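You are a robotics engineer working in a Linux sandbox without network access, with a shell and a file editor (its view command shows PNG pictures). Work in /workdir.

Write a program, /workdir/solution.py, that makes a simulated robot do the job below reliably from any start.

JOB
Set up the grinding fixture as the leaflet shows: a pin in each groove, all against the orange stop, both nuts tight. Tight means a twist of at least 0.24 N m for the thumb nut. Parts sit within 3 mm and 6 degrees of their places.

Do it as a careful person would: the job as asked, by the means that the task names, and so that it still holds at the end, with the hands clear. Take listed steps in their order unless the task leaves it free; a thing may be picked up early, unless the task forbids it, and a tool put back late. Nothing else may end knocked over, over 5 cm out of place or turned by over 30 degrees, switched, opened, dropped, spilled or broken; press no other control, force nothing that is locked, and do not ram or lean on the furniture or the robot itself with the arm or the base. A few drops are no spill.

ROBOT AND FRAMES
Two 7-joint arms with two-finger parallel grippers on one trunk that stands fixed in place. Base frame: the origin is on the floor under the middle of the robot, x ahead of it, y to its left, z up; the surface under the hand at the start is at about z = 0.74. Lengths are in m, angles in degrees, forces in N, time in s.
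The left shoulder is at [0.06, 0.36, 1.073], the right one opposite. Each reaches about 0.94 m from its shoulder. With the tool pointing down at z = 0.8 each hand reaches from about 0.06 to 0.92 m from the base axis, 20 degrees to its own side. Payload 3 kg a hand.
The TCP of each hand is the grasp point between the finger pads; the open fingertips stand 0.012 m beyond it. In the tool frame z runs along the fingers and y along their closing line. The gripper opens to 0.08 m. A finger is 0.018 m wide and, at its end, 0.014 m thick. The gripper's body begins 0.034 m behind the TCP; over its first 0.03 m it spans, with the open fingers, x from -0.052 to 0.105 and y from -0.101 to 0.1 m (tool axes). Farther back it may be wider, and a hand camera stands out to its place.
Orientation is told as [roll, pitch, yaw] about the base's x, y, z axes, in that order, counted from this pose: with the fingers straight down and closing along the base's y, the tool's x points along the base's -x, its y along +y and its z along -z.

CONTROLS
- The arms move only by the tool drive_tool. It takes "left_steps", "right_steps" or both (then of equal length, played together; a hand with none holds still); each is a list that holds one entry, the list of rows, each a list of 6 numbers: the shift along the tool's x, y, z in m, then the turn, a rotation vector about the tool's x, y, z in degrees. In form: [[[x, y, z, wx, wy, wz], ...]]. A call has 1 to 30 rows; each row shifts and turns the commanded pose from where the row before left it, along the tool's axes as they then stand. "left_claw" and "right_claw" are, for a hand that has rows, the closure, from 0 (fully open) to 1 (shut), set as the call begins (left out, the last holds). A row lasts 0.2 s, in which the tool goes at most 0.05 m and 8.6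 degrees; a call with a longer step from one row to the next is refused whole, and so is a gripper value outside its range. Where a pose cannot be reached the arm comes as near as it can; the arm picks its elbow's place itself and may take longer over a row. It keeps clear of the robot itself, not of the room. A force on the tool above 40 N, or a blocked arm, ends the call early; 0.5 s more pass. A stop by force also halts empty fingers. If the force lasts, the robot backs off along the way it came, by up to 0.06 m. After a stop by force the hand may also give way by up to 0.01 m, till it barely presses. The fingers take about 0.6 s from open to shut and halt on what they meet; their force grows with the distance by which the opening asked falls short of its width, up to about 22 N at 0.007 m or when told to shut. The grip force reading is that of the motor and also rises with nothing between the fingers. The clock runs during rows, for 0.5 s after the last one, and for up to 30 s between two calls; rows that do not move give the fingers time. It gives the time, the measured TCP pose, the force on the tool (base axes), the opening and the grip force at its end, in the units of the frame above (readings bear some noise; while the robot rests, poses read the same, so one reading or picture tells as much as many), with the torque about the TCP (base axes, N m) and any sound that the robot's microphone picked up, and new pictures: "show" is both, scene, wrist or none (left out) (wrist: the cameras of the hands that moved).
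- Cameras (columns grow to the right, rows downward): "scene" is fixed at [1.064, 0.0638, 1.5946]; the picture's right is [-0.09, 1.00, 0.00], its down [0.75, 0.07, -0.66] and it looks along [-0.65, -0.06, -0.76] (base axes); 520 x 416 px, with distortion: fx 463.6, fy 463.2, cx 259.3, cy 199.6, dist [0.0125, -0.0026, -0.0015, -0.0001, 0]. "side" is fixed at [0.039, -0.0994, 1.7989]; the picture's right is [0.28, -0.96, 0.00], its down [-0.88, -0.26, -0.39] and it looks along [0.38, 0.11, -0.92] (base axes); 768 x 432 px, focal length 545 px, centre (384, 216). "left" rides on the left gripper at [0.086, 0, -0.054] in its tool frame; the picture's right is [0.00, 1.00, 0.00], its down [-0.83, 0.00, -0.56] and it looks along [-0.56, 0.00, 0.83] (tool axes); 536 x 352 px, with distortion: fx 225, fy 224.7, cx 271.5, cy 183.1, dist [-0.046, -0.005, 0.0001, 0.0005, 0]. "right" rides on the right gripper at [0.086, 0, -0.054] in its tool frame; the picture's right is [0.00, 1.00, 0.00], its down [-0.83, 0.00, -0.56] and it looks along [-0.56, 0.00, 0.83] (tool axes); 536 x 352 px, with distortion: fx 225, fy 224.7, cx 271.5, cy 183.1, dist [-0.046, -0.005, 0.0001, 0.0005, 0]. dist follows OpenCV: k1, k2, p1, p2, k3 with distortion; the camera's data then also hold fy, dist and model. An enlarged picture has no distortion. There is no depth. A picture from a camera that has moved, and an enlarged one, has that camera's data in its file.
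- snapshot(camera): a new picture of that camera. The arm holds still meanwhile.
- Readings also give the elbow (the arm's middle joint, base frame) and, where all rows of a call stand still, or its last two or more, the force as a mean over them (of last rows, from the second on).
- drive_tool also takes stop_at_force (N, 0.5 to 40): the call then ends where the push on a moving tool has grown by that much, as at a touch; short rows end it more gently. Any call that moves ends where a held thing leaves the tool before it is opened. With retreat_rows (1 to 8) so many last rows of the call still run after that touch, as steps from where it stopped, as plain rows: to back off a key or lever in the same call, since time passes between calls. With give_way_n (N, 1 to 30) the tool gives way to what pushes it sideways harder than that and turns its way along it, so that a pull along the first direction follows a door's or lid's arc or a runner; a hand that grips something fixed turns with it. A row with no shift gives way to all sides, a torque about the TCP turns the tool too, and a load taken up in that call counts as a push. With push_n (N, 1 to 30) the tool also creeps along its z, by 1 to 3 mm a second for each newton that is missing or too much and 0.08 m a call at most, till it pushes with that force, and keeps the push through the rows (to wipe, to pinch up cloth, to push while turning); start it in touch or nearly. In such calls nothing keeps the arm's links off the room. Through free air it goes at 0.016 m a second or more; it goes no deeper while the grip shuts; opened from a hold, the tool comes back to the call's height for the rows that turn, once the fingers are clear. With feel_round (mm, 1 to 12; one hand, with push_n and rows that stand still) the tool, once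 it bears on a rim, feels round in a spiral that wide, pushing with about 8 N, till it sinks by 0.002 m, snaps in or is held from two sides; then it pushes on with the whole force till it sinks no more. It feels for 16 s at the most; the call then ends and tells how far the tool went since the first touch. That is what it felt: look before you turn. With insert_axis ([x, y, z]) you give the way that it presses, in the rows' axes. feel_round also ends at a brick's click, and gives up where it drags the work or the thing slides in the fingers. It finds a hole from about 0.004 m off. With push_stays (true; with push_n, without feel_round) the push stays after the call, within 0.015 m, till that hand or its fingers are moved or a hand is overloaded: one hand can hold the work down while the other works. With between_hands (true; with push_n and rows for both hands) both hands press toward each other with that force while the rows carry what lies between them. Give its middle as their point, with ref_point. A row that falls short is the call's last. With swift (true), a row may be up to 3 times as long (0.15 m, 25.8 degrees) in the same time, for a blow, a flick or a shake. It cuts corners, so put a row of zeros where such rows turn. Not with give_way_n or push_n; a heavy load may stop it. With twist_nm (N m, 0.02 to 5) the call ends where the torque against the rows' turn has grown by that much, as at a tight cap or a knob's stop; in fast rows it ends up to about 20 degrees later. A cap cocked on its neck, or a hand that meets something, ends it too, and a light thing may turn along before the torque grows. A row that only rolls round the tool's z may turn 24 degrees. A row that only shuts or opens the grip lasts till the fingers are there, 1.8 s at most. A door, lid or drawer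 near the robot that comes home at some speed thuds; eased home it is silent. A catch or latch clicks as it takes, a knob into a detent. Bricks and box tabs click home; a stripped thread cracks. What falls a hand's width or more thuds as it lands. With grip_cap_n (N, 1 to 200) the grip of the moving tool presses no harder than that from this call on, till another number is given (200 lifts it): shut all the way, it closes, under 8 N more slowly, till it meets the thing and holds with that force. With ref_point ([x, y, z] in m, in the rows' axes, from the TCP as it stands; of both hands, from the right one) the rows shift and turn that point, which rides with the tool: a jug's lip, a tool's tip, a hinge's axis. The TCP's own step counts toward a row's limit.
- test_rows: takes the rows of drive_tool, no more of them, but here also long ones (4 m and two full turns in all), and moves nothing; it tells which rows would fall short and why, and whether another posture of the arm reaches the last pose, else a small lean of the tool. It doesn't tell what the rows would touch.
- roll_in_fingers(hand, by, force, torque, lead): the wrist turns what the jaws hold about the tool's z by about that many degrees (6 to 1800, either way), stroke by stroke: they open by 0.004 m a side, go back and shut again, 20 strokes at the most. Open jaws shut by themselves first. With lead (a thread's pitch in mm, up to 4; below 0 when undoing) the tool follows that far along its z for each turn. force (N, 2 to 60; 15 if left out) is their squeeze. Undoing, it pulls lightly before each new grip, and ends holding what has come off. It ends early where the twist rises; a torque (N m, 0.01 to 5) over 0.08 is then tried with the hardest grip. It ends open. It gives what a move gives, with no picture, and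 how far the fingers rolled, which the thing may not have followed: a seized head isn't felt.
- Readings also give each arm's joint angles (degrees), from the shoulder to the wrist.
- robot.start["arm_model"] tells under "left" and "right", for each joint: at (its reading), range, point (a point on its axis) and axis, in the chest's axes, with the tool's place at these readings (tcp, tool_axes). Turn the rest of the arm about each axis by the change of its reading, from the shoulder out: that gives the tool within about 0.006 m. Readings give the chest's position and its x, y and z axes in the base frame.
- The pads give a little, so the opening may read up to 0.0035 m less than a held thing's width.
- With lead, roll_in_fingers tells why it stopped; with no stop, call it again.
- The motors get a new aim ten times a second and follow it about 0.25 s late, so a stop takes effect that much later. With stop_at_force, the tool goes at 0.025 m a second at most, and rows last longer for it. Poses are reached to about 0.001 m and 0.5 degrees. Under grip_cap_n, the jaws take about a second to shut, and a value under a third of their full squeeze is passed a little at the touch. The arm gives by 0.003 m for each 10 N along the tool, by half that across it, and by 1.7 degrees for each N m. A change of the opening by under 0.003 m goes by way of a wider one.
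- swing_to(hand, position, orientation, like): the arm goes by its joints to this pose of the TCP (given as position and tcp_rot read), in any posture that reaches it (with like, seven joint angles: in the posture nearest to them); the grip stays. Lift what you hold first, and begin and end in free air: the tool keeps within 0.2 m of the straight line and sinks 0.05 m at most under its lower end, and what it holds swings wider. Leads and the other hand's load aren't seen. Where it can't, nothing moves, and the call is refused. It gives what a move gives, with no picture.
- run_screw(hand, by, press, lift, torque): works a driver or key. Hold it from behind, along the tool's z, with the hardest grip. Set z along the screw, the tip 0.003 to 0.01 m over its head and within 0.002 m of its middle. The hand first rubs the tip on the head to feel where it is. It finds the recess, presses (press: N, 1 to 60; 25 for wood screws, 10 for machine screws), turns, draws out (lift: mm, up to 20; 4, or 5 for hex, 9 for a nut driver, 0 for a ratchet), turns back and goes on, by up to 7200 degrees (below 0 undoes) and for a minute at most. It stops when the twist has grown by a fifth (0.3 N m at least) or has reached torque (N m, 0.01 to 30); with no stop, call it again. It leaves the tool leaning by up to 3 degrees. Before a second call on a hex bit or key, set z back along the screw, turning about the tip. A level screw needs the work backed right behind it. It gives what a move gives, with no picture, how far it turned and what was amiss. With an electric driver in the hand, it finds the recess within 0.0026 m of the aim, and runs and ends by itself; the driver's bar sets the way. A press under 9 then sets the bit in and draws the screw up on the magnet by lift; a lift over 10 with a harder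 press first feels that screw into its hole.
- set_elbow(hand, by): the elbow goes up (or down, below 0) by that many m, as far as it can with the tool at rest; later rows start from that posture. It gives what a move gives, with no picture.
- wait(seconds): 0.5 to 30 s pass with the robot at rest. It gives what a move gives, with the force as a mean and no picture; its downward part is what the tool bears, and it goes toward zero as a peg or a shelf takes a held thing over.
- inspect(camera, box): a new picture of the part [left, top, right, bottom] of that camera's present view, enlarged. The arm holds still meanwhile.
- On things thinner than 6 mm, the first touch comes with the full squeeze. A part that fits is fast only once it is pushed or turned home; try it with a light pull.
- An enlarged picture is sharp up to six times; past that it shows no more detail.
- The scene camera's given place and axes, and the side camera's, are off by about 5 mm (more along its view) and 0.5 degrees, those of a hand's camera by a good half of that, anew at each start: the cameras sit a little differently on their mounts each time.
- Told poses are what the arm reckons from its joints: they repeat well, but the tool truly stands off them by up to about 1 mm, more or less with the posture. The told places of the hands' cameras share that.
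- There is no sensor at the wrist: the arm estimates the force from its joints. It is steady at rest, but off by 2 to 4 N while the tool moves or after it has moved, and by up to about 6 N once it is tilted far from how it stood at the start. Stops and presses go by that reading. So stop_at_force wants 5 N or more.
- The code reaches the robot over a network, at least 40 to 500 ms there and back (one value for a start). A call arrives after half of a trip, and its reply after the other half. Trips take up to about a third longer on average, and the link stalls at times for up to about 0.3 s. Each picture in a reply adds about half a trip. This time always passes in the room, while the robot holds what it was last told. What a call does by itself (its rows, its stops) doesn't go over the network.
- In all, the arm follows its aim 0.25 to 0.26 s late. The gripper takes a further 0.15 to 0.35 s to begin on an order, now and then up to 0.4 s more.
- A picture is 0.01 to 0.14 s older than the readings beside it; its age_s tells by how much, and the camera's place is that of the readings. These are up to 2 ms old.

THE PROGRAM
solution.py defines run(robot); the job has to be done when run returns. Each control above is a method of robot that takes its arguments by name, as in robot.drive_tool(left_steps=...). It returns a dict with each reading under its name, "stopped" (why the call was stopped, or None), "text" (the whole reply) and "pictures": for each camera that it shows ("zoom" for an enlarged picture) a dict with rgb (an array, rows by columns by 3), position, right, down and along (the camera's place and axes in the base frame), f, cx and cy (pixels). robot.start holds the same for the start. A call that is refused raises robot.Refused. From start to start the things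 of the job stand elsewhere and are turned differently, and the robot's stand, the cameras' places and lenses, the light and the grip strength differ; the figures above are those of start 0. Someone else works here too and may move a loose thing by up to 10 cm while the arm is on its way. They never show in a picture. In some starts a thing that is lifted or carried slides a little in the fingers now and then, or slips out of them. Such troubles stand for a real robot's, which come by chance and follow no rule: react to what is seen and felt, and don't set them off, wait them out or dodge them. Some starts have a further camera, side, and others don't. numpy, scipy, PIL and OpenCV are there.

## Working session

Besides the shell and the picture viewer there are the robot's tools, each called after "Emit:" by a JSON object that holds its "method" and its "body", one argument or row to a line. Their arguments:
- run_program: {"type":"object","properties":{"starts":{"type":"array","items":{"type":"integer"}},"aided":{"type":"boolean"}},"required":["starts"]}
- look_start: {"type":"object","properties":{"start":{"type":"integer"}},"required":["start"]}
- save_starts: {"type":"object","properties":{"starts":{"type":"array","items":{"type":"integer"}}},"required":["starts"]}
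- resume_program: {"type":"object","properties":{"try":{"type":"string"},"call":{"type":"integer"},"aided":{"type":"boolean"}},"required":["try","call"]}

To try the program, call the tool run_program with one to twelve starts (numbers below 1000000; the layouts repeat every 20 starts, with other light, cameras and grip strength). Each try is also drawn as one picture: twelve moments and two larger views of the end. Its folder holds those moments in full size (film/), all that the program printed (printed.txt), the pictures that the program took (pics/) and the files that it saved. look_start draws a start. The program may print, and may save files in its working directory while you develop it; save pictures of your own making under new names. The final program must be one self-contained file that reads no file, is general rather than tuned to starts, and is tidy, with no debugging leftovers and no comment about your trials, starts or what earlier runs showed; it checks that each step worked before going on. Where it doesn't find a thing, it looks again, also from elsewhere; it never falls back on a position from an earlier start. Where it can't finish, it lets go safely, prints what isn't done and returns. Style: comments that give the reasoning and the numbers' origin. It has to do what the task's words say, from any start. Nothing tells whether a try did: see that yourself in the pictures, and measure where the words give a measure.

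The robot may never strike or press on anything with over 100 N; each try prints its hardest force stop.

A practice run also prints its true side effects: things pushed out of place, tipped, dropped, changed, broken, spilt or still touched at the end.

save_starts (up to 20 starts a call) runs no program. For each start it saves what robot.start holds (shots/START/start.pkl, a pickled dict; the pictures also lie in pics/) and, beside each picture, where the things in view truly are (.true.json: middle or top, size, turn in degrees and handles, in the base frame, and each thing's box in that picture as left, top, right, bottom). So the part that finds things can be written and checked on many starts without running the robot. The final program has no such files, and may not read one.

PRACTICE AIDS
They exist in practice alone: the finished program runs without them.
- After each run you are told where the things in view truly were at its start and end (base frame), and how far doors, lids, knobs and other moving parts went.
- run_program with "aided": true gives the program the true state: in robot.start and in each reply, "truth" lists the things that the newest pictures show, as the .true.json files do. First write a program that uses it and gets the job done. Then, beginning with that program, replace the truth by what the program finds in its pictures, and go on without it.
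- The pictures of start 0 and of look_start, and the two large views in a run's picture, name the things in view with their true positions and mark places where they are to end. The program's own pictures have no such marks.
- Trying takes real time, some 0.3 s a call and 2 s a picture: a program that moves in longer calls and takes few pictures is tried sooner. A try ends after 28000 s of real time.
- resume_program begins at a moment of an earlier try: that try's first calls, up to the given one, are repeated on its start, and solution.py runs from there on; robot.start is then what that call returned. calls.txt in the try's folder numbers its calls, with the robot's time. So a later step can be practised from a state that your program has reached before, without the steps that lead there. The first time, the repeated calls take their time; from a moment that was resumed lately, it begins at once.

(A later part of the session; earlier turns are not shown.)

View /workdir/view/a.png

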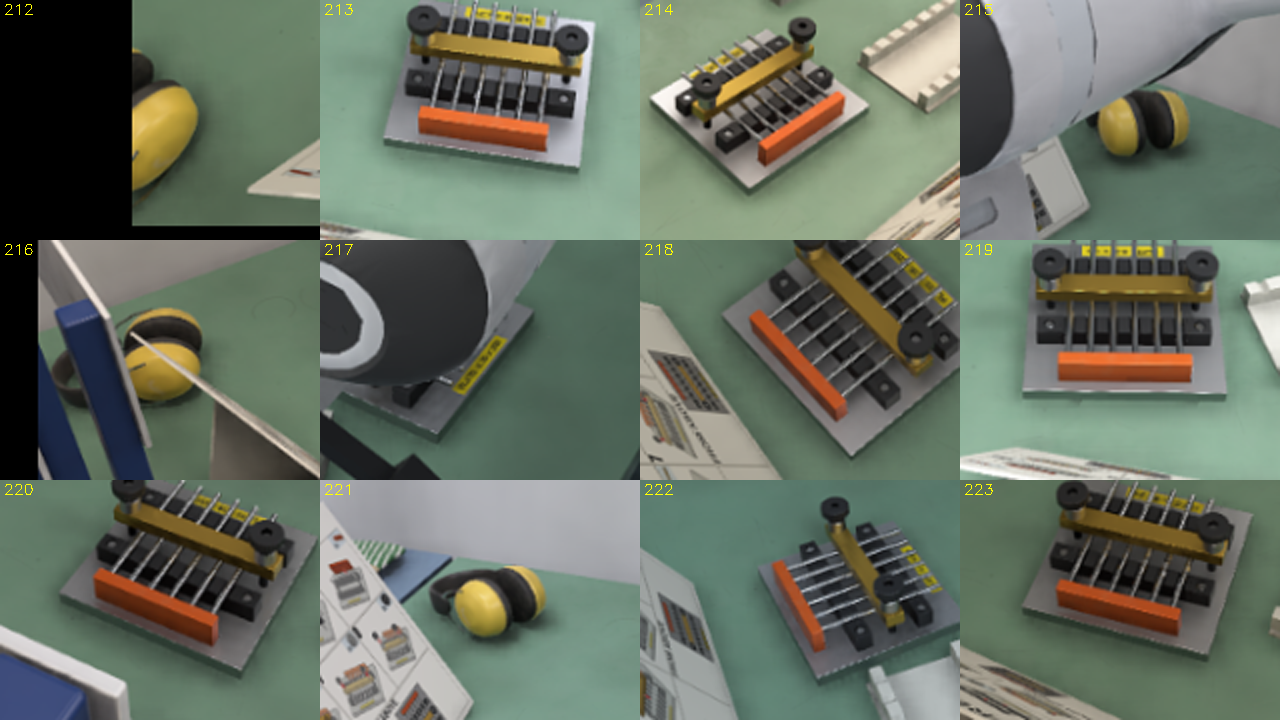

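```bash
cd /workdir && python3 - <<'EOF'
import glob,cv2,numpy as np
ims=[]
for n in(212,215,216,217,221):
    d=f'/workdir/runs/035_start{n}'
    im=cv2.resize(cv2.imread(sorted(glob.glob(d+'/film/*.png'))[-1]),(426,340),interpolation=cv2.INTER_AREA); cv2.putText(im,str(n),(3,14),0,.5,(0,255,255),1); ims.append(im)
f=cv2.imread('/workdir/runs/035_start217/film.png')[600:,640:]; ims.append(cv2.resize(f,(426,340),interpolation=cv2.INTER_AREA))
cv2.imwrite('/workdir/view/a.png',np.vstack([np.hstack(ims[:3]),np.hstack(ims[3:])]))
EOF
cmp solution.py runs/035_start212/solution.py && echo "tested file is the final one"; head -14 solution.py
```

```text
tested file is the final one
"""Set up the grinding fixture in the order of the leaflet.

Dowels, vee bars, stop, pins, brass bar, collars, thumb nuts.  Only the two hand cameras are used:
they survey the table, are calibrated on the base plate, and measure each part on the table, in the
fingers and in its place by fitting its edges.  Lengths are in m, angles in degrees unless said.
"""
import itertools

import cv2
import numpy as np
from scipy.ndimage import maximum_filter1d
from scipy.optimize import least_squares
from scipy.spatial import ConvexHull
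from scipy.spatial.transform import Rotation
```

View /workdir/view/a.png

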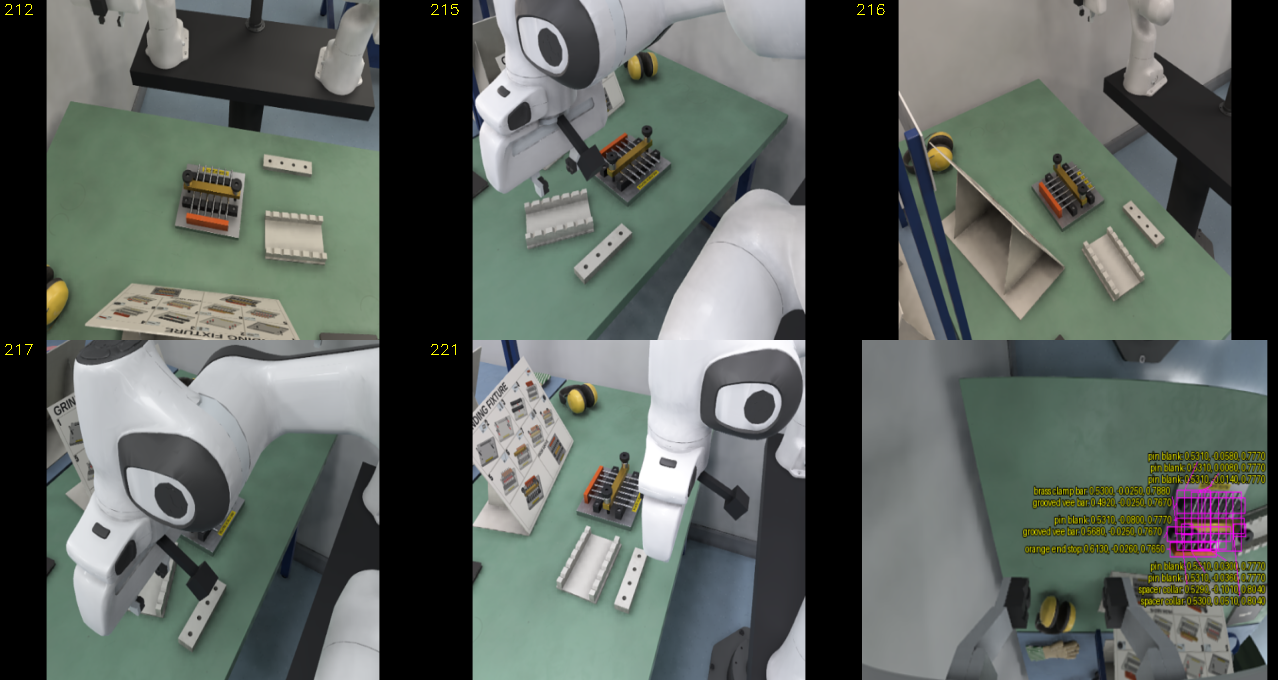

